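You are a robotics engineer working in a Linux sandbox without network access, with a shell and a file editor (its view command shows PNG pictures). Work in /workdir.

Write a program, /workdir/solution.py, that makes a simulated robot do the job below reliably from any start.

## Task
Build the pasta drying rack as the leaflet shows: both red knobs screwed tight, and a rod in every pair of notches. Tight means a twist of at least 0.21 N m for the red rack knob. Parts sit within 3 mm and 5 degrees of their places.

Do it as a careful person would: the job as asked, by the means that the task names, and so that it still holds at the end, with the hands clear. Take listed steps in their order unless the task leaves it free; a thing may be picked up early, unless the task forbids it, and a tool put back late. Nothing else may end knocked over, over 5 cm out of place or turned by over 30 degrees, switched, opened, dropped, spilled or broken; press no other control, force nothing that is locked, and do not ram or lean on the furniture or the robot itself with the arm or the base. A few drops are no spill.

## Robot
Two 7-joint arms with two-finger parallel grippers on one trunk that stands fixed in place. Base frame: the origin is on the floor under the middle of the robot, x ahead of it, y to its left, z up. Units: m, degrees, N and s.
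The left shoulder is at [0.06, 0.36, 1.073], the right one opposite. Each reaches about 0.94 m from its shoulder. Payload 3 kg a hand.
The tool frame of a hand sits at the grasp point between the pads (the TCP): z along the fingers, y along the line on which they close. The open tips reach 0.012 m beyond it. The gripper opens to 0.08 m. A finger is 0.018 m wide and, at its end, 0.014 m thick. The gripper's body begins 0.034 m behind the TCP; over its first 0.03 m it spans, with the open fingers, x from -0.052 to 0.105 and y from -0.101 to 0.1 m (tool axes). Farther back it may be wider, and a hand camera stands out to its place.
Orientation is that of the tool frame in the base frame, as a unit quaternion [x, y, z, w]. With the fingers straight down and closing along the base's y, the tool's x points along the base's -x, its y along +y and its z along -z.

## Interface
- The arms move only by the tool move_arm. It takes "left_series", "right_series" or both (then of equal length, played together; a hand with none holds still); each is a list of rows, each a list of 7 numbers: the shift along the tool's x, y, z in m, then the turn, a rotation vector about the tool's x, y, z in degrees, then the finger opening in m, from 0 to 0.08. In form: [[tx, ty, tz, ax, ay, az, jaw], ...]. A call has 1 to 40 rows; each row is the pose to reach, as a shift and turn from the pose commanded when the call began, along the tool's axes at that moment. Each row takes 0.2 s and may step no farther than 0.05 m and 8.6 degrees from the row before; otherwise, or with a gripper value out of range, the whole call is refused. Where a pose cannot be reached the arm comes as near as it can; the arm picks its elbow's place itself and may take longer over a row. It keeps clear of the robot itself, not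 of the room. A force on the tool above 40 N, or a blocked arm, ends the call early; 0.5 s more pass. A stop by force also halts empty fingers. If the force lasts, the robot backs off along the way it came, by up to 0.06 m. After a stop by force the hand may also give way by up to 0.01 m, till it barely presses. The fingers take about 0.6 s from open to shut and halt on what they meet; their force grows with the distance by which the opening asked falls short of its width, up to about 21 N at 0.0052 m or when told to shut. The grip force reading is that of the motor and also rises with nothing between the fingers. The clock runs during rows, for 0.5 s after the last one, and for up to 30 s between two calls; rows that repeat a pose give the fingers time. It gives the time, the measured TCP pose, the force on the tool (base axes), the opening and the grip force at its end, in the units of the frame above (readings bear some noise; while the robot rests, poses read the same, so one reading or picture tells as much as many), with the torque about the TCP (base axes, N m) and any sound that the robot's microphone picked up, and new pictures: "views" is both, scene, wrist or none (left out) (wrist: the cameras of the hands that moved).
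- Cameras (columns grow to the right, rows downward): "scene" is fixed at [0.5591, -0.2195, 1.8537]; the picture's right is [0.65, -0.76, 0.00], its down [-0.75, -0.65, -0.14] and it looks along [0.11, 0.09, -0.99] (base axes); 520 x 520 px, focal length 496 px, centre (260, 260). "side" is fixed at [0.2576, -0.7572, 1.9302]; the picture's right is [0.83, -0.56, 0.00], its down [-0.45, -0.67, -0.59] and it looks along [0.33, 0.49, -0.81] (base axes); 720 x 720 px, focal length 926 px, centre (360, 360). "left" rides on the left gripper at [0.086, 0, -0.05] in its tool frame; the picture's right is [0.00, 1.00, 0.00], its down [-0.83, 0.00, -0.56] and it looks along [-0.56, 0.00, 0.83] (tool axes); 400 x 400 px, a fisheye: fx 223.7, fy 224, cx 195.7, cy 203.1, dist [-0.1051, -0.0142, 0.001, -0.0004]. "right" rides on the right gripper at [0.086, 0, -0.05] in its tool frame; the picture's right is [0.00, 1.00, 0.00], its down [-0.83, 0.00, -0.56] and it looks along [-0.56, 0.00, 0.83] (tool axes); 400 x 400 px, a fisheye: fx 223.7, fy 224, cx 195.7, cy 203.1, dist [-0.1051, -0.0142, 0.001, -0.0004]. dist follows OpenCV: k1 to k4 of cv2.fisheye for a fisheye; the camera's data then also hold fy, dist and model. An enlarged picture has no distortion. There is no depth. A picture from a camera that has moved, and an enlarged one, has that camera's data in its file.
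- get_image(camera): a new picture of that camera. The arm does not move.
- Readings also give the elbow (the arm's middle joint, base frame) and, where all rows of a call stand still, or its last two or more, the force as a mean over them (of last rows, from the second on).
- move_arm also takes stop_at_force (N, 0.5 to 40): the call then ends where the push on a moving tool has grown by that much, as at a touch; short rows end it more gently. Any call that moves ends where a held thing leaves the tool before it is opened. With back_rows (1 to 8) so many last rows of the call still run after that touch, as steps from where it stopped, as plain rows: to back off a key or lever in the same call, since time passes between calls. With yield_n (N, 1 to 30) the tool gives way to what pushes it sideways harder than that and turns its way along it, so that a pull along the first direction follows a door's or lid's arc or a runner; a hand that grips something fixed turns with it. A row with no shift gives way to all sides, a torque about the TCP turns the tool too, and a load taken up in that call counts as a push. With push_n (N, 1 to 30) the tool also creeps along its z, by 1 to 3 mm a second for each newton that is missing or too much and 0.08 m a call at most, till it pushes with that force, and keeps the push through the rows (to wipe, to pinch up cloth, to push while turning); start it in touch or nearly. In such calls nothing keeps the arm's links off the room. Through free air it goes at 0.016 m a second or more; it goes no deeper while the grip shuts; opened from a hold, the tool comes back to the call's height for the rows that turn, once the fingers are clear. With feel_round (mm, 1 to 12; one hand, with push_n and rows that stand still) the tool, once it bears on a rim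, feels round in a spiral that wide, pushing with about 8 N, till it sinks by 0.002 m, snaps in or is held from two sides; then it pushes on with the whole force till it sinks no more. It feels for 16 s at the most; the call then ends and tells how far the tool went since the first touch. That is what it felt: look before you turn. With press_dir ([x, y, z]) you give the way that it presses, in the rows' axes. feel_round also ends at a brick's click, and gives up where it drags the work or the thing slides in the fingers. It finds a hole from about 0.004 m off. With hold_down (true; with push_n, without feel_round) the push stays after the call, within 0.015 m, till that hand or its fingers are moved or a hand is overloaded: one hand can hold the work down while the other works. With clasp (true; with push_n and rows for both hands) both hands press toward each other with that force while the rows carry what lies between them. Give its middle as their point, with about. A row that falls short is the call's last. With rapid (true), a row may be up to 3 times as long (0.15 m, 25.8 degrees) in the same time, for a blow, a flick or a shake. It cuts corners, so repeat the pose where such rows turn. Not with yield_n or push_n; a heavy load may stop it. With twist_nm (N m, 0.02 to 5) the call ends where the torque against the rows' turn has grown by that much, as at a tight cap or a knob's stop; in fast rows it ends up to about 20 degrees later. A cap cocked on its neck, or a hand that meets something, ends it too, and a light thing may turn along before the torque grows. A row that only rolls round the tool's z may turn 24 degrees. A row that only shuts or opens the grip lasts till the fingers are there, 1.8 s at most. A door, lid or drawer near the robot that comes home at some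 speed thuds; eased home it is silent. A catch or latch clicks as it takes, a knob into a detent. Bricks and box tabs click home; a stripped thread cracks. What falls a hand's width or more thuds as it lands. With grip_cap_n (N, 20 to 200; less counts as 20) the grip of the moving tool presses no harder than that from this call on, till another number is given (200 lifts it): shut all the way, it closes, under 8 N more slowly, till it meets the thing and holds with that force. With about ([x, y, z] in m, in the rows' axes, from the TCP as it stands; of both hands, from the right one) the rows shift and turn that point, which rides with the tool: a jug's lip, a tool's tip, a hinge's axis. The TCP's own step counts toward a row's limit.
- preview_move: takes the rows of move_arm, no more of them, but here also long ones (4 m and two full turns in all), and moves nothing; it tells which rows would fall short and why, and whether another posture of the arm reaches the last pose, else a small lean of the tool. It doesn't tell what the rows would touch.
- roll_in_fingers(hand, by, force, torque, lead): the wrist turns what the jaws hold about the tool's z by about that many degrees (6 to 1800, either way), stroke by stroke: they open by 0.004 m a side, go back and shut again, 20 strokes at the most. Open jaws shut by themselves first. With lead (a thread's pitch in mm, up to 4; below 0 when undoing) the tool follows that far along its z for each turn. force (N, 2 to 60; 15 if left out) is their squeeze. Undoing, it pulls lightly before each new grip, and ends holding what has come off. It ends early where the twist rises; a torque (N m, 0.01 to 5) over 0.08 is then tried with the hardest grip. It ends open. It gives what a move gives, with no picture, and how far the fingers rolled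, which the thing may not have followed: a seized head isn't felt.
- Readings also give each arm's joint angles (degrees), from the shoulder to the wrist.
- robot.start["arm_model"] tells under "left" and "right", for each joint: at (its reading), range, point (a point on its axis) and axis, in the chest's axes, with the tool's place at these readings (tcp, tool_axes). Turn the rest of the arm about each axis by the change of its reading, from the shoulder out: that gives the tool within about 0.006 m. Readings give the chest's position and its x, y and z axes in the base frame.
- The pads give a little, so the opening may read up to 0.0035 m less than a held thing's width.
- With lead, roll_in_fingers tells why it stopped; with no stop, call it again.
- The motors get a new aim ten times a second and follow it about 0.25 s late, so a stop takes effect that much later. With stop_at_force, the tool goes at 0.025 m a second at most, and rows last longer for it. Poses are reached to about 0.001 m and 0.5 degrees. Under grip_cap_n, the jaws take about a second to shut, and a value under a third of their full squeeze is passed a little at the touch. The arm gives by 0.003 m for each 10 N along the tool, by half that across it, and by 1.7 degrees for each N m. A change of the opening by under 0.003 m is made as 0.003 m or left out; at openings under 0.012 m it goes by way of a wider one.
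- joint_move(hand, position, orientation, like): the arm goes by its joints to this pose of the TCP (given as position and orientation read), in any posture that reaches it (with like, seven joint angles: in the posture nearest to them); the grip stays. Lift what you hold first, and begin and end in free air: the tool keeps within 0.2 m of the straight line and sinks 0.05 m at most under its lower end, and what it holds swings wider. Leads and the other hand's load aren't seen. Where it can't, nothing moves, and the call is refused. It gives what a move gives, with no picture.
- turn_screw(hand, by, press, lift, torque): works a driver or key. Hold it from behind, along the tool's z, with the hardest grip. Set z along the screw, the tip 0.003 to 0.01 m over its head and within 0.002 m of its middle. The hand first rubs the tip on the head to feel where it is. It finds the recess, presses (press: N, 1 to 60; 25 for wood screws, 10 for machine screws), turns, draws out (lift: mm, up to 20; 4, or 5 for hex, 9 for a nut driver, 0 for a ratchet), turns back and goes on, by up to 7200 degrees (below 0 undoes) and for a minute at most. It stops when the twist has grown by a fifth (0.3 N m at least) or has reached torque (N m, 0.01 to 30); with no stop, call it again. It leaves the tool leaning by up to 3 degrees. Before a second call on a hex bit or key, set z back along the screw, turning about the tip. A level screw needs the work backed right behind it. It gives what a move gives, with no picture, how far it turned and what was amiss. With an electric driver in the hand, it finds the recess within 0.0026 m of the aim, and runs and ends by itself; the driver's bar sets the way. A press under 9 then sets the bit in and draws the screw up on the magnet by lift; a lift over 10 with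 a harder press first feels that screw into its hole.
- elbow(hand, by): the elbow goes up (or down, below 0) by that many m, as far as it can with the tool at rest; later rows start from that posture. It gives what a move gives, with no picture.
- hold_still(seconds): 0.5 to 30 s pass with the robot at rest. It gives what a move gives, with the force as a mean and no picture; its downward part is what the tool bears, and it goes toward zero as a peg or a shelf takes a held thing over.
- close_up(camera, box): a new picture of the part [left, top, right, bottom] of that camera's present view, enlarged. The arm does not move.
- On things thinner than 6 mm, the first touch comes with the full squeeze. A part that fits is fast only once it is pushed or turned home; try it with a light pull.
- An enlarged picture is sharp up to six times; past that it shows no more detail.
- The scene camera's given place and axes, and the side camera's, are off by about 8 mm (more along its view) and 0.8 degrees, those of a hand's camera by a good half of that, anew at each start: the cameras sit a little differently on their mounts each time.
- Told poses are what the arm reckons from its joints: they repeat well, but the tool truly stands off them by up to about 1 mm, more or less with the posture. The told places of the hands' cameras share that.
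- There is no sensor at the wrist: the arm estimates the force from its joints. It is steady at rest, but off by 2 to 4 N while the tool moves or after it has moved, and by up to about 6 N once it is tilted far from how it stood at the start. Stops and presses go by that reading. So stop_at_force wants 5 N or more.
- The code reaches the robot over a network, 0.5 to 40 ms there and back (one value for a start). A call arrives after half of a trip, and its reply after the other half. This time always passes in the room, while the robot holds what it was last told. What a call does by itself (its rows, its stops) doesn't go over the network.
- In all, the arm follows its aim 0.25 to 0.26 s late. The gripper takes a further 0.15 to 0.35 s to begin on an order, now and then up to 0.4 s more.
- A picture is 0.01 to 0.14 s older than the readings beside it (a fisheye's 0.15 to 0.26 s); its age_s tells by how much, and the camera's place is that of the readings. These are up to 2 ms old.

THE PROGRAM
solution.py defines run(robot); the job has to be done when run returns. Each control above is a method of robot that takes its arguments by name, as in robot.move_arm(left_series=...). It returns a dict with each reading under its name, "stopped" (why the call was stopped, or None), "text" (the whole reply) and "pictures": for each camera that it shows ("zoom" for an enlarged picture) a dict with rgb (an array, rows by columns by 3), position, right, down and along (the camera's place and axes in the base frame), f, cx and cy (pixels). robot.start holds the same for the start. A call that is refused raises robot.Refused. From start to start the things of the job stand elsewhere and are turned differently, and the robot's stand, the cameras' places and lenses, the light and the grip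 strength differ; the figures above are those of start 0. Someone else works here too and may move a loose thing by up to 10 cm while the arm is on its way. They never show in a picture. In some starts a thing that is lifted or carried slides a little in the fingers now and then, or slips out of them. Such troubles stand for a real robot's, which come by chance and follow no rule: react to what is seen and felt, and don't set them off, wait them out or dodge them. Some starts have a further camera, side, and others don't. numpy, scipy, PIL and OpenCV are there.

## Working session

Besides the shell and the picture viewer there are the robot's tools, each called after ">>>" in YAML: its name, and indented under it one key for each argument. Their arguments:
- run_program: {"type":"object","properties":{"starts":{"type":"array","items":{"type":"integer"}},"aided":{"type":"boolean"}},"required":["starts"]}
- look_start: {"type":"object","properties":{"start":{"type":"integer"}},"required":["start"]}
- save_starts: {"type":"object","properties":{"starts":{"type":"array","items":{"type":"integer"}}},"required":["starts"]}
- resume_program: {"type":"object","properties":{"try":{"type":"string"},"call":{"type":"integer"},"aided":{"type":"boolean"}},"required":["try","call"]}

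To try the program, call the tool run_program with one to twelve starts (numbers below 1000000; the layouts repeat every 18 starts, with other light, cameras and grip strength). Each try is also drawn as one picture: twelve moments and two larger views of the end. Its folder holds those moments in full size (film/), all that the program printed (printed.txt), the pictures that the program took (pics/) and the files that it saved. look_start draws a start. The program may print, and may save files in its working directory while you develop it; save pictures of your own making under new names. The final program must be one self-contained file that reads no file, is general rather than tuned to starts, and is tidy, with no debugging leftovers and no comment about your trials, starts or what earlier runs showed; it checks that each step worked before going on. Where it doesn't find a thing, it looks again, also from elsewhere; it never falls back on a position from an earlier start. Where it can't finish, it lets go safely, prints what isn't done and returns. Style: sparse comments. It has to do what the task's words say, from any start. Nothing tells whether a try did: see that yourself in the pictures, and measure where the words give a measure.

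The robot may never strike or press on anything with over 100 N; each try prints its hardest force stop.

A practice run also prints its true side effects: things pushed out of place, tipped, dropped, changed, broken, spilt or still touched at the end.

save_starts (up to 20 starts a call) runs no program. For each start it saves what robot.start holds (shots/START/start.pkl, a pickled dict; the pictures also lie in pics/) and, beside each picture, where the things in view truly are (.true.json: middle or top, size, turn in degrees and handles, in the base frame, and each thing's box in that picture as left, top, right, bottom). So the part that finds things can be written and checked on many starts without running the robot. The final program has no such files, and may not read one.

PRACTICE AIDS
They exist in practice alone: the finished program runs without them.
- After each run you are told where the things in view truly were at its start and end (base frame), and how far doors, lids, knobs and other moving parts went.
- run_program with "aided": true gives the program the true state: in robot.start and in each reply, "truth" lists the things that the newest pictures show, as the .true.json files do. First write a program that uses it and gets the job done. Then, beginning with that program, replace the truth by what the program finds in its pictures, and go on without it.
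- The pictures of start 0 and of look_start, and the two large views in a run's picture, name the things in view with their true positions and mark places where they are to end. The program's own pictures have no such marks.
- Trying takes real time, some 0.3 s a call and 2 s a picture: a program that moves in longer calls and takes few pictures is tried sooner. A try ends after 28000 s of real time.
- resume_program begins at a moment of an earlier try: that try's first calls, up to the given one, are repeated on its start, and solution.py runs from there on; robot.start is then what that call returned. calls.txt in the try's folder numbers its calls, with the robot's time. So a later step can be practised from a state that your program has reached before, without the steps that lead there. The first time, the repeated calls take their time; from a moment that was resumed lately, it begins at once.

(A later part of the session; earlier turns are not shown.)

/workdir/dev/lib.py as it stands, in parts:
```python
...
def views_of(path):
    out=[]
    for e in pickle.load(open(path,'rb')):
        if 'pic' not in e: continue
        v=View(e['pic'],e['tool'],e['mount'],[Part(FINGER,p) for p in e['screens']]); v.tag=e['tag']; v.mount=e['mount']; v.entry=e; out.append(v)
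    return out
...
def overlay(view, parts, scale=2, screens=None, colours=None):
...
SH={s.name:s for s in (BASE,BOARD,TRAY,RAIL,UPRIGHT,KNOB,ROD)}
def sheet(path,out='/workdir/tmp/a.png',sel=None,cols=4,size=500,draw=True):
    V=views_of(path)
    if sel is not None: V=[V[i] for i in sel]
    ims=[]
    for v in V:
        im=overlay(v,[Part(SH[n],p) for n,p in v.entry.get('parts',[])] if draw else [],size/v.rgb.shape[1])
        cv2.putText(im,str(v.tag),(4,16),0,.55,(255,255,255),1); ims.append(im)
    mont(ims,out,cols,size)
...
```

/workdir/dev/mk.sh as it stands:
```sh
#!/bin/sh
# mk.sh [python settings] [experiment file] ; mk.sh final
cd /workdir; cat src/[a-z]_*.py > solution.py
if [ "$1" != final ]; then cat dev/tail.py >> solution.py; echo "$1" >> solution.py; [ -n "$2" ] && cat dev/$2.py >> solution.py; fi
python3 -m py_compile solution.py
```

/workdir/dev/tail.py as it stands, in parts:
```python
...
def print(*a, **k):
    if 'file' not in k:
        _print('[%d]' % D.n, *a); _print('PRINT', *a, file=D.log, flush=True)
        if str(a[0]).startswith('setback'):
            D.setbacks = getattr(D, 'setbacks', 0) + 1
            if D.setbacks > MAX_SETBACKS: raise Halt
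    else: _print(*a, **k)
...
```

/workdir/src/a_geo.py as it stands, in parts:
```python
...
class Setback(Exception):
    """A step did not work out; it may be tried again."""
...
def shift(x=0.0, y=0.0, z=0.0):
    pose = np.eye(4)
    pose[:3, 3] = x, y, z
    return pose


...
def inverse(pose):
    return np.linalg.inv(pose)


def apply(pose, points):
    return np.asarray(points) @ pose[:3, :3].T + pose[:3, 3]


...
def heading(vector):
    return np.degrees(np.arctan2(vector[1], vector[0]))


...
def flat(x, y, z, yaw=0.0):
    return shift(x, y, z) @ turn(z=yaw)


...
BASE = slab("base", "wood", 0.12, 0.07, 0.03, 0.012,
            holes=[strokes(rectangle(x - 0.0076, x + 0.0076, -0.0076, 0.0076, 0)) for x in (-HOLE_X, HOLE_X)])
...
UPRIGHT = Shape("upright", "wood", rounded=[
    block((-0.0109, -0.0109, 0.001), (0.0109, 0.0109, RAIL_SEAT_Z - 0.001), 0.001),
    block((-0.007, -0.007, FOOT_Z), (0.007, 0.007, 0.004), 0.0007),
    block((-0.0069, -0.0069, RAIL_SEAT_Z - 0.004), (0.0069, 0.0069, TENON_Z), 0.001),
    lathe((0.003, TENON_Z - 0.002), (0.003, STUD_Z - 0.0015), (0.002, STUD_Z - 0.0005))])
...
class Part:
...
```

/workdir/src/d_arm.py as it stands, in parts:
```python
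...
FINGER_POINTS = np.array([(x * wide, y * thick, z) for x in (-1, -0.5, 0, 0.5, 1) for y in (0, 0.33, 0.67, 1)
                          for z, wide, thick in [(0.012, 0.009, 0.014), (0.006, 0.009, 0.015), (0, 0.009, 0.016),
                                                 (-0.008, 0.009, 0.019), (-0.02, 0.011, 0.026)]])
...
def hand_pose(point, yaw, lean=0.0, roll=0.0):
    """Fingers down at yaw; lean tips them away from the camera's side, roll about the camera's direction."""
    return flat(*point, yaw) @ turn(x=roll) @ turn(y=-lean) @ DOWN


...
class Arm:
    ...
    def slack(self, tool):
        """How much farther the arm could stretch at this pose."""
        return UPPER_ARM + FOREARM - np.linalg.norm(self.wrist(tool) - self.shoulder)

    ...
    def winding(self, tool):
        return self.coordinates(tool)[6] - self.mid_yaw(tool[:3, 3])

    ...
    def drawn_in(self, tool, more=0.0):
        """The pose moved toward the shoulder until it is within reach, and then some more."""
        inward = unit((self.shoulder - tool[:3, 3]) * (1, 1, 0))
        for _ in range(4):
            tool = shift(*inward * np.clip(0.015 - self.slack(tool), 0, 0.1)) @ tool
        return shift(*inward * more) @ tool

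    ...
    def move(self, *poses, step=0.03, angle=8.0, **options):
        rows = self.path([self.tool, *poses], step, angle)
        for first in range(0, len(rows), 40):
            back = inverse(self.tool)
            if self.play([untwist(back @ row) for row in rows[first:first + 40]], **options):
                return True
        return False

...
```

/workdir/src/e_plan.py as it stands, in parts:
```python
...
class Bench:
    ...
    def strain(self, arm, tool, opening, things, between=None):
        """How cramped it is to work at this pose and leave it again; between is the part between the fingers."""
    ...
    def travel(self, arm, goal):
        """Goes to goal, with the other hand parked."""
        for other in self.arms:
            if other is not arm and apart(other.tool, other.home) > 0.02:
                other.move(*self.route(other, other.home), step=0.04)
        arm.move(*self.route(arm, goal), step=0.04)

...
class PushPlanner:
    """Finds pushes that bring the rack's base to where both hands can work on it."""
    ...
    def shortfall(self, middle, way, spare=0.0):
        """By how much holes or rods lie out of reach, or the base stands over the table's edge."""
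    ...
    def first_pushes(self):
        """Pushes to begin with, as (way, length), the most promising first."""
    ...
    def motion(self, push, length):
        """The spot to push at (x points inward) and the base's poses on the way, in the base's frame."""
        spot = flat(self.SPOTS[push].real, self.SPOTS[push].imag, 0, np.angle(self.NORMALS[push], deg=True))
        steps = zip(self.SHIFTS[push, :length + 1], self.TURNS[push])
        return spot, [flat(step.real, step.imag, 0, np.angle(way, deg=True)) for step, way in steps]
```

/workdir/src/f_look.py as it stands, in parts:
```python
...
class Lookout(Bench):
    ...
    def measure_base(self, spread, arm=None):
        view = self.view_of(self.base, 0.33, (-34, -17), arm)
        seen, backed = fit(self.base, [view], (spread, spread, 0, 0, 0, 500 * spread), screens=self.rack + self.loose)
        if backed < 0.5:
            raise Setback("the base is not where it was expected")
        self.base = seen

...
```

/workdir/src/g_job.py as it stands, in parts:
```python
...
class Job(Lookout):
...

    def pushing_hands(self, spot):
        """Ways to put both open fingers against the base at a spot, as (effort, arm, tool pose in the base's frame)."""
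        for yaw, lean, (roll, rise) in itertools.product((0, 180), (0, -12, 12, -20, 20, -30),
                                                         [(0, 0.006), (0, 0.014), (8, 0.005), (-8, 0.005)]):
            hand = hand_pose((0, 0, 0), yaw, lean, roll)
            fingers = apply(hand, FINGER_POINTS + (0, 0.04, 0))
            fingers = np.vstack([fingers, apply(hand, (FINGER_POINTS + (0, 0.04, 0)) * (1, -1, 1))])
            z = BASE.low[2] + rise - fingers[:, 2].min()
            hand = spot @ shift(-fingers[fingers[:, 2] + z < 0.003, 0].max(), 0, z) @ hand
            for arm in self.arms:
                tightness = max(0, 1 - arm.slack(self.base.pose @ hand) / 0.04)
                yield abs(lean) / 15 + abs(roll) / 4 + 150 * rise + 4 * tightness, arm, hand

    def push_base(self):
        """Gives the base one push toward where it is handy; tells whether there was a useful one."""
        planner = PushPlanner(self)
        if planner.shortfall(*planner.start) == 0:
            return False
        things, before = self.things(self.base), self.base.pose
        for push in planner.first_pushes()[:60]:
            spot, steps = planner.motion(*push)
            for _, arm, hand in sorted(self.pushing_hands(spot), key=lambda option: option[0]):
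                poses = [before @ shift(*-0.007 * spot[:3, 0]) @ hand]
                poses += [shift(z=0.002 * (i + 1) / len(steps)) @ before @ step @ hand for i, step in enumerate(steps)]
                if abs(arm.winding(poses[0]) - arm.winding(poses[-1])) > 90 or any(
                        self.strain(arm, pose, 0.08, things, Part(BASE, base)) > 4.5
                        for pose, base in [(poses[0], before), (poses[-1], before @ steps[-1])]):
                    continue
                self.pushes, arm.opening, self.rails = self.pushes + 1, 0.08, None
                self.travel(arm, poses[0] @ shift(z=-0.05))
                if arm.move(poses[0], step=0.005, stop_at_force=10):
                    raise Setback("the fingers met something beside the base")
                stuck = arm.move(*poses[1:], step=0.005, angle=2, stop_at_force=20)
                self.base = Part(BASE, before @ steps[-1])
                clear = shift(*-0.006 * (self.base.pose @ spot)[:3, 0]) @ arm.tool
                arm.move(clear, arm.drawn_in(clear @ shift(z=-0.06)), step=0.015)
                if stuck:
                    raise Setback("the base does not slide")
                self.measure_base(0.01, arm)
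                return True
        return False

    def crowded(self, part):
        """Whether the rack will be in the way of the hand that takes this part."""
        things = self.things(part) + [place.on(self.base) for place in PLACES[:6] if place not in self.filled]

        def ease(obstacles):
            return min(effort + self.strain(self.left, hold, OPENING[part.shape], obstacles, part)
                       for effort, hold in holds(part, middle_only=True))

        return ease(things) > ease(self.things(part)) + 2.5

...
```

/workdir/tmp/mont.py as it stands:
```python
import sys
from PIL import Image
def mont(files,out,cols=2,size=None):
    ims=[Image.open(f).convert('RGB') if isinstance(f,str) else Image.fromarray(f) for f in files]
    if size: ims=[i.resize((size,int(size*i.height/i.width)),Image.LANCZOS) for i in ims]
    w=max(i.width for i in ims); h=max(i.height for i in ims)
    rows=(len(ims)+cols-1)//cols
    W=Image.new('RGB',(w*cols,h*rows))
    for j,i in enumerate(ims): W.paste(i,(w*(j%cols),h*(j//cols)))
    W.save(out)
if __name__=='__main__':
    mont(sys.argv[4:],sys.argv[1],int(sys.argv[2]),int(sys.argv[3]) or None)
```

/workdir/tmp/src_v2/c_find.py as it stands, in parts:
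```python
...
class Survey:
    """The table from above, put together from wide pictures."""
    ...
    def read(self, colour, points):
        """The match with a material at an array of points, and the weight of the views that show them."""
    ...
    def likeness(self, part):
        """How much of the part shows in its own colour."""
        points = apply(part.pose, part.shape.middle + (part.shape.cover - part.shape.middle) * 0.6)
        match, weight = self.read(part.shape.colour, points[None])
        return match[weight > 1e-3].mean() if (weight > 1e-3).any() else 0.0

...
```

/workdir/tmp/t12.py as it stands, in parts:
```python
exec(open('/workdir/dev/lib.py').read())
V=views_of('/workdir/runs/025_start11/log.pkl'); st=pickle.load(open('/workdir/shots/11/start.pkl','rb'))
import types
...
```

>>> run_program:
  starts: [16]
  aided: true

```text
start 16: the program ran to its end; ended at 129 s after 52 calls; force stops 0; side effects: none; picture: runs/028_start16/film.png
truly, at the start (base frame, m): pasta rack base middle [0.705, 0.031, 0.755], turned -35.0 degrees; pasta rack upright middle [0.849, 0.314, 0.843], turned -88.0 degrees; notched rail middle [0.76, 0.442, 0.765], turned -88.0 degrees; pasta rack upright middle [0.779, 0.312, 0.843], turned -88.0 degrees; notched rail middle [0.761, 0.384, 0.765], turned -88.0 degrees; drying rod middle [0.662, -0.281, 0.76], turned -180.0 degrees; drying rod middle [0.691, -0.28, 0.76], turned 0.0 degrees; drying rod middle [0.722, -0.28, 0.76], turned -180.0 degrees; drying rod middle [0.752, -0.28, 0.76], turned -180.0 degrees; drying rod middle [0.782, -0.28, 0.76], turned -180.0 degrees; drying rod middle [0.812, -0.28, 0.76], turned -180.0 degrees; drying rod middle [0.841, -0.279, 0.76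], turned 0.0 degrees; drying rod middle [0.872, -0.279, 0.76], turned -180.0 degrees; red rack knob middle [0.829, 0.235, 0.751], turned -156.0 degrees; red rack knob middle [0.675, 0.212, 0.753], turned 50.0 degrees; pasta rack parts board middle [0.762, 0.372, 0.752], turned -88.0 degrees
truly, at the end (base frame, m): pasta rack base middle [0.694, 0.005, 0.755], turned -35.0 degrees; pasta rack upright middle [0.849, 0.314, 0.843], turned -88.0 degrees; notched rail middle [0.76, 0.442, 0.765], turned -88.0 degrees; pasta rack upright middle [0.779, 0.312, 0.843], turned -88.0 degrees; notched rail middle [0.761, 0.384, 0.765], turned -88.0 degrees; drying rod middle [0.662, -0.281, 0.76], turned -180.0 degrees; drying rod middle [0.691, -0.28, 0.76], turned 0.0 degrees; drying rod middle [0.722, -0.28, 0.76], turned -180.0 degrees; drying rod middle [0.752, -0.28, 0.76], turned -180.0 degrees; drying rod middle [0.782, -0.28, 0.76], turned -180.0 degrees; drying rod middle [0.812, -0.28, 0.76], turned -180.0 degrees; drying rod middle [0.841, -0.279, 0.76], turned 0.0 degrees; drying rod middle [0.872, -0.279, 0.76], turned -180.0 degrees; red rack knob middle [0.829, 0.235, 0.751], turned -156.0 degrees; red rack knob middle [0.675, 0.212, 0.753], turned 50.0 degrees; pasta rack parts board middle [0.762, 0.372, 0.752], turned -88.0 degrees
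[7] l 1 -20 0.004 0.012 0.005 0.08 stop False in row 10 anged by as muc [0.6, -1.5, 0.8] dz 11.5 got [ -0. -22.   0.]
[12] l -1 -20 0.004 0.006 0.005 0.08 stop False in row 10 anged by as muc [0.5, -0.7, 0.9] dz 8.6 got [ 2. 23.  0.]
[17] l 1 -20 0.004 0.002 0.002 0.08 stop False None [5.3, 8.9, 12.0] dz 9.1 got [  0. -30.   0.]
[22] l -1 -20 0.004 0.006 0.002 0.08 stop False None [-3.1, -8.0, 7.8] dz 10.5 got [ 1. 30.  0.]
[27] l 1 -10 0.004 0.002 0.005 0.08 stop False in row 10 anged by as muc [0.5, 0.4, 0.9] dz 4.3 got [  1. -27.   0.]
[32] l -1 -30 0.004 0.012 0.005 0.08 stop False None [-2.5, -5.7, 5.2] dz 13.8 got [ 0. 21.  0.]
[37] l 1 -30 0.004 0.012 0.002 0.08 stop False None [4.0, 4.9, 4.3] dz 15.0 got [ -0. -21.   0.]
[42] l -1 20 0.006 0 0.005 0.08 stop False None [-1.6, -3.8, 1.7] dz 0.0 got [ 1. 31.  0.]
[47] l 1 -20 0.02 0 0.005 0.08 stop False in row 9 (nged by as much [1.3, -0.6, 0.4] dz 4.5 got [  0. -16.   0.]
[52] l 1 -20 0.004 0.002 0.005 0.06 stop False in row 8 (nged by as much [-0.3, -0.9, 0.7] dz 6.4 got [  1. -17.   0.]
calls 52 views 0 real 153
```

```bash
cd /workdir; python - <<'E'
p='src/g_job.py'; s=open(p).read()
a=s.index("    def pushing_hands"); b=s.index("    def crowded")
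new='''    def pushing_hands(self, spot):
        """Ways to put both open fingers against the base at a spot, as (effort, arm, tool pose in the base's frame)."""
        finger = FINGER_POINTS + (0, 0.04, 0)
        for yaw, lean, roll in itertools.product((0, 180), (0, -10, 10, -20, 20, -30), (0, 8, -8)):
            hand = hand_pose((0, 0, 0), yaw, lean, roll)
            fingers = apply(hand, np.vstack([finger, finger * (1, -1, 1)]))
            z = BASE.low[2] + 0.005 - fingers[:, 2].min()
            effort = abs(lean) / 20 + abs(roll) / 8 + 20 * max(0, -hand[0, 2])
            hand = spot @ shift(-fingers[fingers[:, 2] + z < 0.003, 0].max(), 0, z) @ hand
            for arm in self.arms:
                yield effort + 4 * max(0, 1 - arm.slack(self.base.pose @ hand) / 0.04), arm, hand

    def plan_push(self, planner):
        """The arm, its pose in the base's frame and its way for the most useful push that can be done, or None."""
        things, before = self.things(self.base), self.base.pose
        for push in planner.first_pushes()[:80]:
            spot, steps = planner.motion(*push)
            for _, arm, hand in sorted(self.pushing_hands(spot), key=lambda option: option[0]):
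                # Fingers that lean over the base would wedge it against the table, unless they rise as they push.
                overhang = -hand[:3, 2] @ spot[:3, 0]
                way = steps[:4] if overhang > 0.05 else steps
                poses = [before @ shift(*-0.007 * spot[:3, 0]) @ hand, before @ hand]
                poses += [shift(z=min(0.003, 0.009 * max(0, overhang)) * (i + 1)) @ before @ step @ hand
                          for i, step in enumerate(way)]
                if abs(arm.winding(poses[0]) - arm.winding(poses[-1])) < 90 and all(
                        self.strain(arm, pose, 0.08, things, Part(BASE, base)) < 4.5
                        for pose, base in [(poses[0], before), (poses[-1], before @ way[-1])]):
                    return arm, hand, spot, poses, 0.002 if overhang > 0.05 else 0.004
        return None

    def push_base(self):
        """Gives the base one push toward where it is handy; tells whether there was a useful one."""
        planner = PushPlanner(self)
        plan = planner.shortfall(*planner.start) > 0 and self.plan_push(planner)
        if plan:
            arm, hand, spot, poses, pace = plan
            self.pushes, arm.opening, self.rails = self.pushes + 1, 0.08, None
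            self.travel(arm, poses[0] @ shift(z=-0.05))
            if arm.move(poses[0], step=0.005, stop_at_force=10):
                raise Setback("the fingers met something beside the base")
            arm.move(*poses[1:], step=pace, angle=400 * pace, stop_at_force=22)
            pushed = arm.tool @ inverse(hand)
            self.base = Part(BASE, flat(*pushed[:2, 3], self.base.pose[2, 3], heading(pushed[:3, 0])))
            clear = shift(*-0.006 * (self.base.pose @ spot)[:3, 0]) @ arm.tool
            arm.move(clear, arm.drawn_in(clear @ shift(z=-0.06)), step=0.015)
            self.measure_base(0.01, arm)
        return bool(plan)

'''
s=s[:a]+new+s[b:]
open(p,'w').write(s)
E
sh dev/mk.sh "MAX_SETBACKS=0"
```

```text
(no output)
```

>>> run_program:
  starts: [11]
  aided: true

```text
start 11: the program ran to its end; ended at 129 s after 64 calls; force stops 0; side effects: none; picture: runs/029_start11/film.png
truly, at the start (base frame, m): pasta rack base middle [0.783, 0.102, 0.755], turned 27.0 degrees; pasta rack upright middle [0.855, 0.37, 0.843], turned -90.0 degrees; notched rail middle [0.77, 0.5, 0.765], turned -90.0 degrees; pasta rack upright middle [0.785, 0.37, 0.843], turned -90.0 degrees; notched rail middle [0.77, 0.442, 0.765], turned -90.0 degrees; drying rod middle [0.663, -0.224, 0.76], turned 179.0 degrees; drying rod middle [0.692, -0.225, 0.76], turned -1.0 degrees; drying rod middle [0.723, -0.225, 0.76], turned 179.0 degrees; drying rod middle [0.753, -0.225, 0.76], turned 179.0 degrees; drying rod middle [0.783, -0.226, 0.76], turned 179.0 degrees; drying rod middle [0.813, -0.226, 0.76], turned 179.0 degrees; drying rod middle [0.842, -0.226, 0.76], turned -1.0 degrees; drying rod middle [0.873, -0.227, 0.76], turned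 179.0 degrees; red rack knob middle [0.72, 0.37, 0.767], turned -90.0 degrees; red rack knob middle [0.637, 0.38, 0.767], turned 78.0 degrees; rod board middle [0.767, -0.225, 0.752], turned -91.0 degrees
truly, at the end (base frame, m): pasta rack base middle [0.783, 0.102, 0.755], turned 27.0 degrees; pasta rack upright middle [0.855, 0.37, 0.843], turned -90.0 degrees; notched rail middle [0.77, 0.5, 0.765], turned -90.0 degrees; pasta rack upright middle [0.785, 0.37, 0.843], turned -90.0 degrees; notched rail middle [0.77, 0.442, 0.765], turned -90.0 degrees; drying rod middle [0.663, -0.224, 0.76], turned 179.0 degrees; drying rod middle [0.692, -0.225, 0.76], turned -1.0 degrees; drying rod middle [0.723, -0.225, 0.76], turned 179.0 degrees; drying rod middle [0.753, -0.225, 0.76], turned 179.0 degrees; drying rod middle [0.783, -0.226, 0.76], turned 179.0 degrees; drying rod middle [0.813, -0.226, 0.76], turned 179.0 degrees; drying rod middle [0.842, -0.226, 0.76], turned -1.0 degrees; drying rod middle [0.873, -0.227, 0.76], turned 179.0 degrees; red rack knob middle [0.72, 0.37, 0.767], turned -90.0 degrees; red rack knob middle [0.666, 0.389, 0.767], turned 77.0 degrees; pasta rack parts board middle [0.77, 0.43, 0.752], turned -90.0 degrees
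[64] setback: the knob is not where it was
halted
calls 64 views 18 real 165
```

```bash
cd /workdir; cat > dev/lg.sh <<'E'
#!/bin/sh
# lg.sh run from_call [to_call]
f=$(ls -d /workdir/runs/$1_*)/log.txt
awk -v a=$2 -v b=${3:-99999} '/^[0-9]+ /{n=$1} n+0>=a && n+0<=b' $f | grep -v " hold \| LOOK \|FIT .* find \|FIT .* find_slab \|FIT .* examine \|   >> stopped" | sed 's/: the force on the tool changed by as much as was asked.*/ touch/; s/stop_at_force/saf/; s/<review//; s/travel</tr</' | cut -c1-${W:-200}
E
sh dev/lg.sh 029 59; grep "examine" runs/029_start11/log.txt | grep "FIT" | grep "0\.[789][0-9] mid" | cut -c1-200
```

```text
59 t118 move L 3 tr<view_of<examine  [0.6325 0.3921 0.8644] yaw-59.9 sl0 F [-0.8, -0.1, -1.6] T [0.06, 0.05, -0.07] gap 0.08 0.1
   table 0.7398
   THING base [0.7834 0.1025 0.7548] yaw26.5 tilt0.0
   THING parts board [0.7686 0.4299 0.7521] yaw-0.1 tilt0.0
   THING rod board [ 0.7666 -0.2249  0.7423] yaw-0.8 tilt0.0
   THING upright [0.784  0.3701 0.8441] yaw0.4 tilt0.4
   THING upright [ 0.7502 -0.5506  0.8399] yaw-0.1 tilt1.0
   THING rod [ 0.6628 -0.2237  0.7599] yaw89.3 tilt89.9
   THING rod [ 0.6919 -0.2242  0.7605] yaw89.4 tilt90.0
   THING rod [ 0.7832 -0.2254  0.7599] yaw89.4 tilt90.1
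   THING rod [ 0.7531 -0.2245  0.7602] yaw89.5 tilt89.9
   THING rod [ 0.7231 -0.2242  0.7602] yaw89.4 tilt90.1
   THING rod [ 0.8422 -0.2261  0.7595] yaw89.4 tilt89.7
   THING rod [ 0.8735 -0.2261  0.7596] yaw89.4 tilt89.9
   THING rod [ 0.8132 -0.2255  0.76  ] yaw89.5 tilt89.8
   THING rail [0.7694 0.4421 0.7655] yaw0.0 tilt0.1
   THING rail [0.7692 0.4995 0.7649] yaw0.2 tilt1.6
   THING knob [0.7186 0.3699 0.7672] yaw-0.8 tilt0.5
   THING knob [0.6325 0.3796 0.7707] yaw78.8 tilt89.8
== advance call 61 real 152 []
== set_aside call 61 real 152 ['knob[0.6325 0.3796 0.7707]']
62 t128 move L 14 tr<take<set_aside  [0.6623 0.3909 0.8373] yaw21.4 sl25 F [-3.3, 1.5, -2.1] T [-0.31, -0.18, -0.03] gap 0.0388 0.1
   FIT knob [17] take 0.31 mid [0.6407 0.3822 0.7712] yaw97.1 tilt89.9 moved [ 8.2  2.7  0.5 -0.   0.1 -1.3] err [-25.3  -6.8   4.2] true yaw 77.0 tilt 0
== SETBACK in set_aside the knob is not where it was
== SETBACK in advance the knob is not where it was
PRINT setback: the knob is not where it was
   FIT rail [13] examine 0.82 mid [0.7694 0.4421 0.7655] yaw0.0 tilt0.1 moved [ 0.7  0.2  0.4  0.1 -0.1  0.1] err [-0.6  0.1  0.5] true yaw -90.0 tilt 0
   FIT rail [13] examine 0.79 mid [0.7695 0.4421 0.7656] yaw0.0 tilt0.2 moved [0.7 0.2 0.6 0.4 0.1 0.1] err [-0.5  0.1  0.6] true yaw -90.0 tilt 0
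   FIT rail [14] examine 0.80 mid [0.7692 0.4995 0.7649] yaw0.2 tilt1.6 moved [ 0.3 -0.5 -0.2 -1.6 -0.3  0.1] err [-0.8 -0.5 -0.1] true yaw -90.0 tilt 0
   FIT rail [14] examine 0.80 mid [0.7692 0.4996 0.765 ] yaw0.1 tilt1.5 moved [ 0.3 -0.5 -0.  -2.  -0.2  0.1] err [-0.8 -0.4 -0. ] true yaw -90.0 tilt 0
   FIT knob [15] examine 0.92 mid [0.7186 0.3699 0.7672] yaw-0.8 tilt0.5 moved [-0.4  0.   0.2 -0.5 -0.3 -0.8] err [-1.4 -0.1  0.2] true yaw -90.0 tilt 0
   FIT knob [15] examine 0.91 mid [0.7184 0.3701 0.7678] yaw0.5 tilt0.6 moved [-0.4  0.3  0.  -0.4 -0.5  0.5] err [-1.6  0.1  0.8] true yaw -90.0 tilt 0
   FIT knob [16] examine 0.90 mid [0.6357 0.38   0.7674] yaw-0.8 tilt0.1 moved [-0.7 -0.2  0.3 -0.   0.1 -0.8] err [-1.3  0.   0.4] true yaw 78.0 tilt 0
   FIT knob [16] examine 0.87 mid [0.6355 0.3803 0.7679] yaw1.1 tilt0.0 moved [-0.7  0.3  0.1 -0.  -0.1  1.1] err [-1.5  0.3  0.9] true yaw 78.0 tilt 0
```

```bash
cd /workdir; grep "FIT upright" runs/029_start11/log.txt | cut -c1-170 | head -30; grep "FIT upright" runs/025_start11/log.txt | cut -c1-170 | head; grep "FIT knob \[16" runs/029_start11/log.txt | cut -c1-100; cat > dev/sh.py <<'E'
exec(open('/workdir/dev/lib.py').read())
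run=glob.glob('/workdir/runs/%s_*'%sys.argv[1])[0] if '_' not in sys.argv[1] else '/workdir/runs/'+sys.argv[1]
V=views_of(run+'/log.pkl'); sel=eval(sys.argv[2]); size=int(sys.argv[3]) if len(sys.argv)>3 else 500; mode=sys.argv[4] if len(sys.argv)>4 else 'best'
ims=[]
for i in sel:
    v=V[i]; F=v.entry.get('fits',[]); best={}
    for k,(n,p0,p,b) in enumerate(F):
        key=n if mode=='best' else k
        if key not in best or b>best[key][0]: best[key]=(b,Part(SH[n],p))
    im=overlay(v,[p for b,p in best.values() if b>.3] if mode!='none' else [],size/v.rgb.shape[1])
    cv2.putText(im,str(v.tag)[:40],(4,16),0,.5,(255,255,255),1); ims.append(im)
mont(ims,'/workdir/tmp/a.png',min(len(ims),max(2,1600//size)),size)
E
python dev/sh.py 029 "[4,5,16]" 520 all
```

```text
   FIT upright [4, 5, 6] find 0.84 mid [0.784  0.3701 0.8438] yaw0.4 tilt0.4 moved [ 0.5  0.2  0.2 -0.2  0.3  0.6] err [-1.   0.1  0.1] true yaw -90.0 tilt 0
   FIT upright [4, 5, 6] find 0.75 mid [0.8533 0.37   0.8432] yaw-0.5 tilt0.4 moved [-0.1  0.2 -0.5 -0.1 -0.4 -0.4] err [-1.7 -0.  -0.6] true yaw -90.0 tilt 0
   FIT upright [4, 5, 6] find 0.35 mid [0.7538 0.4967 0.843 ] yaw179.9 tilt1.5 moved [ 0.1  6.8 -0.6  0.2  1.5  0. ] err [-31.2 126.7  -0.7] true yaw -90.0 tilt 0
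   FIT upright [4, 5, 6] find 0.46 mid [0.6797 0.4955 0.844 ] yaw179.8 tilt1.8 moved [-4.   5.4  0.4  1.2 -1.3 -0. ] err [-105.3  125.5    0.2] true yaw -90.0 tilt 0
   FIT upright [4, 5, 6] find 0.72 mid [0.7839 0.3699 0.8522] yaw0.8 tilt0.4 moved [-2.1 -0.1 -2.9  0.3  0.2  0.8] err [-1.1 -0.1  8.5] true yaw -90.0 tilt 0
   FIT upright [4, 5, 6] find 0.55 mid [0.7847 0.3698 0.8541] yaw30.2 tilt0.3 moved [-1.3 -0.2 -1.1 -0.3  0.1  0.2] err [-0.3 -0.2 10.3] true yaw -90.0 tilt 0
   FIT upright [4, 5, 6] find 0.53 mid [0.7834 0.3697 0.854 ] yaw59.8 tilt1.0 moved [-2.6 -0.3 -1.2 -1.   0.3 -0.2] err [-1.6 -0.3 10.2] true yaw -90.0 tilt 0
   FIT upright [4, 5, 6] find 0.60 mid [0.8536 0.37   0.8533] yaw-0.3 tilt0.4 moved [-8.4 -4.  -1.8  0.   0.4 -0.3] err [-1.4 -0.   9.6] true yaw -90.0 tilt 0
   FIT upright [4, 5, 6] find 0.44 mid [0.8542 0.3694 0.8523] yaw29.7 tilt0.5 moved [-7.8 -4.6 -2.8  0.1 -0.4 -0.3] err [-0.8 -0.6  8.5] true yaw -90.0 tilt 0
   FIT upright [4, 5, 6] find 0.43 mid [0.8557 0.3699 0.8542] yaw60.2 tilt0.2 moved [-6.3 -4.1 -0.9 -0.  -0.2  0.2] err [ 0.7 -0.1 10.4] true yaw -90.0 tilt 0
   FIT upright [4, 5, 6] find 0.58 mid [ 0.7502 -0.5506  0.8397] yaw-0.1 tilt1.0 moved [-1.8 -2.6  0.6 -0.2  1.  -0.1] err [ -34.8 -920.6   -4.1] true yaw -90.0 tilt 0
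   FIT upright [4, 5, 6] find 0.41 mid [ 0.7533 -0.5542  0.8394] yaw29.5 tilt0.9 moved [ 1.3 -6.2  0.3  0.6 -0.6 -0.5] err [ -31.7 -924.2   -4.4] true yaw -90.0 tilt 0
   FIT upright [4, 5, 6] find 0.47 mid [ 0.7484 -0.5512  0.8389] yaw59.6 tilt1.6 moved [-3.6 -3.2 -0.1  1.   1.3 -0.4] err [ -36.6 -921.2   -4.8] true yaw -90.0 tilt 0
   FIT upright [4, 5, 6] find 0.22 mid [0.8282 0.1417 0.8692] yaw-0.1 tilt0.9 moved [-1.8  1.7  0.4 -0.2  0.9 -0.1] err [ -26.8 -228.3   25.5] true yaw -90.0 tilt 0
   FIT upright [4, 5, 6] find 0.25 mid [0.8296 0.1417 0.8692] yaw29.5 tilt1.2 moved [-0.4  1.7  0.4 -1.1 -0.6 -0.5] err [ -25.4 -228.3   25.4] true yaw -90.0 tilt 0
   FIT upright [4, 5, 6] find 0.20 mid [0.8263 0.1383 0.8686] yaw60.2 tilt0.2 moved [-3.7 -1.7 -0.2 -0.1  0.2  0.2] err [ -28.7 -231.7   24.9] true yaw -90.0 tilt 0
   FIT upright [4, 5, 6] find 0.57 mid [ 0.7379 -0.5065  0.8392] yaw0.7 tilt0.8 moved [-6.1 -0.5  0.2 -0.1 -0.8  0.7] err [ -47.1 -876.5   -4.5] true yaw -90.0 tilt 0
   FIT upright [4, 5, 6] find 0.50 mid [ 0.741  -0.502   0.8392] yaw30.6 tilt1.6 moved [-3.   4.   0.2 -0.6  1.4  0.6] err [ -44.  -872.    -4.5] true yaw -90.0 tilt 0
   FIT upright [4, 5, 6] find 0.56 mid [ 0.7395 -0.5025  0.8396] yaw59.8 tilt0.7 moved [-4.5  3.5  0.5 -0.6 -0.3 -0.2] err [ -45.5 -872.5   -4.2] true yaw -90.0 tilt 0
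   FIT upright [4, 5, 6] find 0.47 mid [0.8427 0.0635 0.7833] yaw179.4 tilt90.3 moved [-1.3 -0.5  2.8  0.   0.4 -1. ] err [ -12.3 -306.5  -60.5] true yaw -90.0 tilt 0
   FIT upright [4, 5, 6] find 0.42 mid [0.8438 0.0631 0.782 ] yaw-111.7 tilt89.8 moved [-0.2 -0.9  1.5 -0.2  0.1  0.2] err [ -11.2 -306.9  -61.8] true yaw -90.0 tilt 0
   FIT upright [4, 5, 6] find 0.24 mid [0.8767 0.1592 0.7794] yaw67.9 tilt89.9 moved [-5.3 -0.8 -1.1  0.1 -0.  -1.2] err [  21.7 -210.8  -64.3] true yaw -90.0 tilt 0
   FIT upright [4, 5, 6] find 0.29 mid [0.8757 0.1556 0.7802] yaw-27.3 tilt89.7 moved [-6.3 -4.4 -0.3 -0.2 -0.3  4. ] err [  20.7 -214.4  -63.6] true yaw -90.0 tilt 0
   FIT upright [4, 5, 6] find 0.31 mid [0.6799 0.0672 0.7787] yaw-112.6 tilt90.3 moved [ 1.9  3.2 -1.8 -0.4  0.2 -3.6] err [-105.1 -302.8  -65. ] true yaw -90.0 tilt 0
   FIT upright [4, 5, 6] find 0.34 mid [0.6802 0.0664 0.7792] yaw173.5 tilt90.3 moved [ 2.2  2.4 -1.3  0.   0.5 -2.8] err [-104.8 -303.6  -64.5] true yaw -90.0 tilt 0
   FIT upright [4, 5, 6] find 0.38 mid [0.7085 0.1328 0.7822] yaw26.7 tilt89.6 moved [-1.5  2.8  1.7  0.2 -0.4 -0. ] err [ -76.5 -237.2  -61.6] true yaw -90.0 tilt 0
   FIT upright [4, 5, 6] find 0.37 mid [0.7102 0.1337 0.782 ] yaw-4.9 tilt90.2 moved [ 0.2  3.7  1.5 -0.  -0.2 -0. ] err [ -74.8 -236.3  -61.7] true yaw -90.0 tilt 0
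   FIT upright [4, 5, 6] find 0.42 mid [0.8207 0.1857 0.7772] yaw-164.3 tilt90.5 moved [-3.3  1.7 -3.3 -0.1  0.4  3.3] err [ -34.3 -184.3  -66.6] true yaw -90.0 tilt 0
   FIT upright [4, 5, 6] find 0.41 mid [0.8191 0.1846 0.7765] yaw-158.6 tilt89.4 moved [-4.9  0.6 -4.  -0.2  0.6  2.6] err [  34.1 -185.4  -67.3] true yaw -90.0 tilt 0
   FIT upright [4, 5, 6] find 0.37 mid [0.7447 0.0177 0.7779] yaw-27.4 tilt89.7 moved [-1.3 -0.3 -2.6 -0.2 -0.4  3.1] err [ -40.3 -352.3  -65.9] true yaw -90.0 tilt 0
   FIT upright [4, 5, 6] find 0.80 mid [0.7842 0.3699 0.8426] yaw0.5 tilt0.4 moved [ 0.3  0.8  0.1 -0.3  0.2  0.6] err [-0.8 -0.1 -1.1] true yaw -90.0 tilt 0
   FIT upright [4, 5, 6] find 0.75 mid [0.8537 0.37   0.8413] yaw-0.9 tilt0.3 moved [-0.2  1.2 -1.2  0.  -0.3 -0.7] err [-1.3  0.  -2.5] true yaw -90.0 tilt 0
   FIT upright [4, 5, 6] find 0.48 mid [0.7535 0.4892 0.8434] yaw179.8 tilt1.3 moved [-0.8  0.1  0.9  0.4  1.2  0. ] err [-31.5 119.2  -0.3] true yaw -90.0 tilt 0
   FIT upright [4, 5, 6] find 0.45 mid [0.682  0.496  0.8437] yaw179.2 tilt0.7 moved [-2.3  6.6  1.2  0.7  0.  -0.6] err [-103.   126.    -0.1] true yaw -90.0 tilt 0
   FIT upright [4, 5, 6] find 0.72 mid [0.7841 0.3699 0.8516] yaw0.8 tilt0.1 moved [-1.9 -0.1 -2.3  0.1  0.1  0.8] err [-0.9 -0.1  7.9] true yaw -90.0 tilt 0
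   FIT upright [4, 5, 6] find 0.51 mid [0.785  0.3699 0.8528] yaw30.3 tilt0.3 moved [-1.  -0.1 -1.2 -0.1  0.3  0.3] err [-0.  -0.1  9.1] true yaw -90.0 tilt 0
   FIT upright [4, 5, 6] find 0.42 mid [0.7891 0.3717 0.8519] yaw61.2 tilt2.1 moved [ 3.1  1.7 -2.1 -1.3  1.6  1.2] err [4.1 1.7 8.1] true yaw -90.0 tilt 0
   FIT upright [4, 5, 6] find 0.58 mid [0.8536 0.3703 0.8528] yaw-0.7 tilt0.3 moved [-8.4 -3.7 -1.2 -0.3 -0.1 -0.7] err [-1.4  0.3  9.1] true yaw -90.0 tilt 0
   FIT upright [4, 5, 6] find 0.52 mid [0.8541 0.3689 0.8509] yaw29.7 tilt0.5 moved [-7.9 -5.1 -3.1 -0.2 -0.5 -0.3] err [-0.9 -1.1  7.1] true yaw -90.0 tilt 0
   FIT upright [4, 5, 6] find 0.43 mid [0.8559 0.3694 0.8537] yaw58.9 tilt0.2 moved [-6.1 -4.6 -0.3 -0.2 -0.1 -1.1] err [ 0.9 -0.6  9.9] true yaw -90.0 tilt 0
   FIT knob [16] examine 0.90 mid [0.6357 0.38   0.7674] yaw-0.8 tilt0.1 moved [-0.7 -0.2  0.3 -0.  
   FIT knob [16] examine 0.54 mid [0.6365 0.3783 0.7674] yaw-0.6 tilt178.4 moved [ 0.1 -1.8  0.3 -1.
   FIT knob [16] examine 0.49 mid [0.6346 0.3811 0.7704] yaw-160.1 tilt90.2 moved [-1.8  1.  -0.1 -0
   FIT knob [16] examine 0.61 mid [0.6325 0.3796 0.7707] yaw78.8 tilt89.8 moved [-3.9 -0.6  0.1  0.3
   FIT knob [16] examine 0.48 mid [0.6345 0.3801 0.7704] yaw55.8 tilt89.4 moved [-1.9 -0.1 -0.2  0.5
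   FIT knob [16] examine 0.52 mid [0.6349 0.3805 0.7704] yaw95.1 tilt88.5 moved [-1.5  0.4 -0.2  1.5
   FIT knob [16] examine 0.54 mid [0.6351 0.3803 0.7704] yaw-54.1 tilt90.1 moved [-1.3  0.1 -0.2 -0.
   FIT knob [16] examine 0.52 mid [0.6352 0.3807 0.7706] yaw139.2 tilt89.0 moved [-1.2  0.6  0.   0.
   FIT knob [16] examine 0.52 mid [0.636  0.3812 0.7704] yaw165.0 tilt89.0 moved [-0.4  1.  -0.2  0.
   FIT knob [16] examine 0.56 mid [0.6377 0.3825 0.7707] yaw-147.3 tilt89.1 moved [ 1.2  2.3  0.1 -0
   FIT knob [16] examine 0.45 mid [0.6351 0.3819 0.7704] yaw52.4 tilt91.6 moved [-1.3  1.7 -0.1  1.3
   FIT knob [16] examine 0.50 mid [0.6348 0.3811 0.7702] yaw71.1 tilt90.3 moved [-1.6  1.  -0.4  0.3
   FIT knob [16] examine 0.49 mid [0.6354 0.3813 0.7701] yaw-174.3 tilt90.0 moved [-1.   1.1 -0.4 -0
   FIT knob [16] examine 0.45 mid [0.6353 0.381  0.77  ] yaw137.8 tilt90.9 moved [-1.2  0.9 -0.6  0.
   FIT knob [16] examine 0.87 mid [0.6355 0.3803 0.7679] yaw1.1 tilt0.0 moved [-0.7  0.3  0.1 -0.  -
```

View /workdir/tmp/a.png

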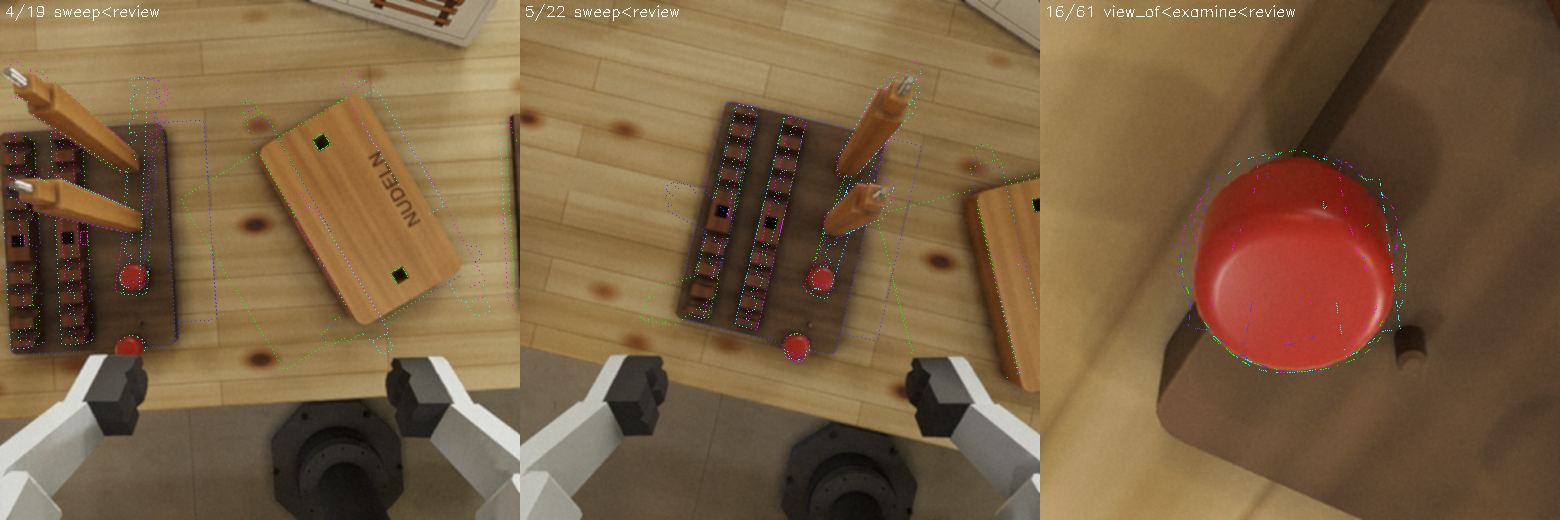

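```bash
cd /workdir; cat tmp/t11.py | head -40; cat > tmp/t13.py <<'E'
exec(open('/workdir/dev/lib.py').read())
V=views_of('/workdir/runs/029_start11/log.pkl')[:7]; S=Survey(V,.74)
for x in (.784,.8533):
    p=Part(UPRIGHT,shift(x,.37,.7635)); print(S.likeness(p))
print(S.likeness(Part(UPRIGHT,shift(.75,-.55,.759))))
ims=[np.uint8(np.dstack([m['wood'],m['table'],m['brown']])*255) for m in S.maps]
mont([V[0].rgb,V[4].rgb,V[5].rgb,ims[0],ims[4],ims[5]],'/workdir/tmp/a.png',3,400)
E
python tmp/t13.py
```

```text
exec(open('/workdir/dev/lib.py').read())
ims=[]
for s in (0,1,2,3,4,5,7,8):
    V=views_of(f'runs/008_start{s}/log.pkl'); T=truth_of(s)
    W=[v for v in V if v.tag in 'LR']
    for v in W: v.screens=v.screens+[Part(PALM,v.tool)]
    W.sort(key=lambda v:v.eye[1])
    t=time.time(); z=table_height(W); t=time.time()-t
    b=T['pasta rack base'][0]; base=Part(BASE,flat(*(np.array(b['centre'])+[0,0,.015]),b['yaw']))
    for side in ('left','right'):
        vs=[v for v in V if v.tag=='cal'+side]
        m,p,w=solve_mount(base,vs,vs[0].mount)
        for v in V:
            if v.tag==side[0].upper(): v.camera=v.tool@m
    S=Survey(W,.74)
    slabs=[base]+[Part(sh,flat(x,y,.74-sh.low[2],yaw)) for sh in (BOARD,TRAY) for x,y,yaw in S.bars(sh.colour,.74-sh.low[2],*(sh.high-sh.low)[:2],1)]
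    t2=time.time(); B=S.brink(slabs); t2=time.time()-t2
    G=S.ground(slabs,B)
    print(s,'z %.3f'%z,'%.1fs'%t,'edge',(.48-B[0,[130,430,730]]).round(3),'%.1fs'%t2)
    pts=np.dstack([GRID,np.full(GRID.shape[:2],.74)]); tot=w=0
    for v,ww in zip(S.views,S.weights):
        sp=v.project(pts); h=sample(ww,sp)[...,None]; tot=tot+h*sample(np.float32(v.rgb),sp); w=w+h
    im=np.uint8(tot/(w+1e-4)); 
    im[(abs(G-.035)<.0015)]=(0,255,0); im[abs(B)<.0015]=(255,0,0); im[(abs(G-.075)<.0015)]=(0,0,255)
    ims.append(np.ascontiguousarray(im[::-1,::-1]))
mont(ims,'tmp/a.png',2,860)
0.663449
0.45871586
0.8803735
```

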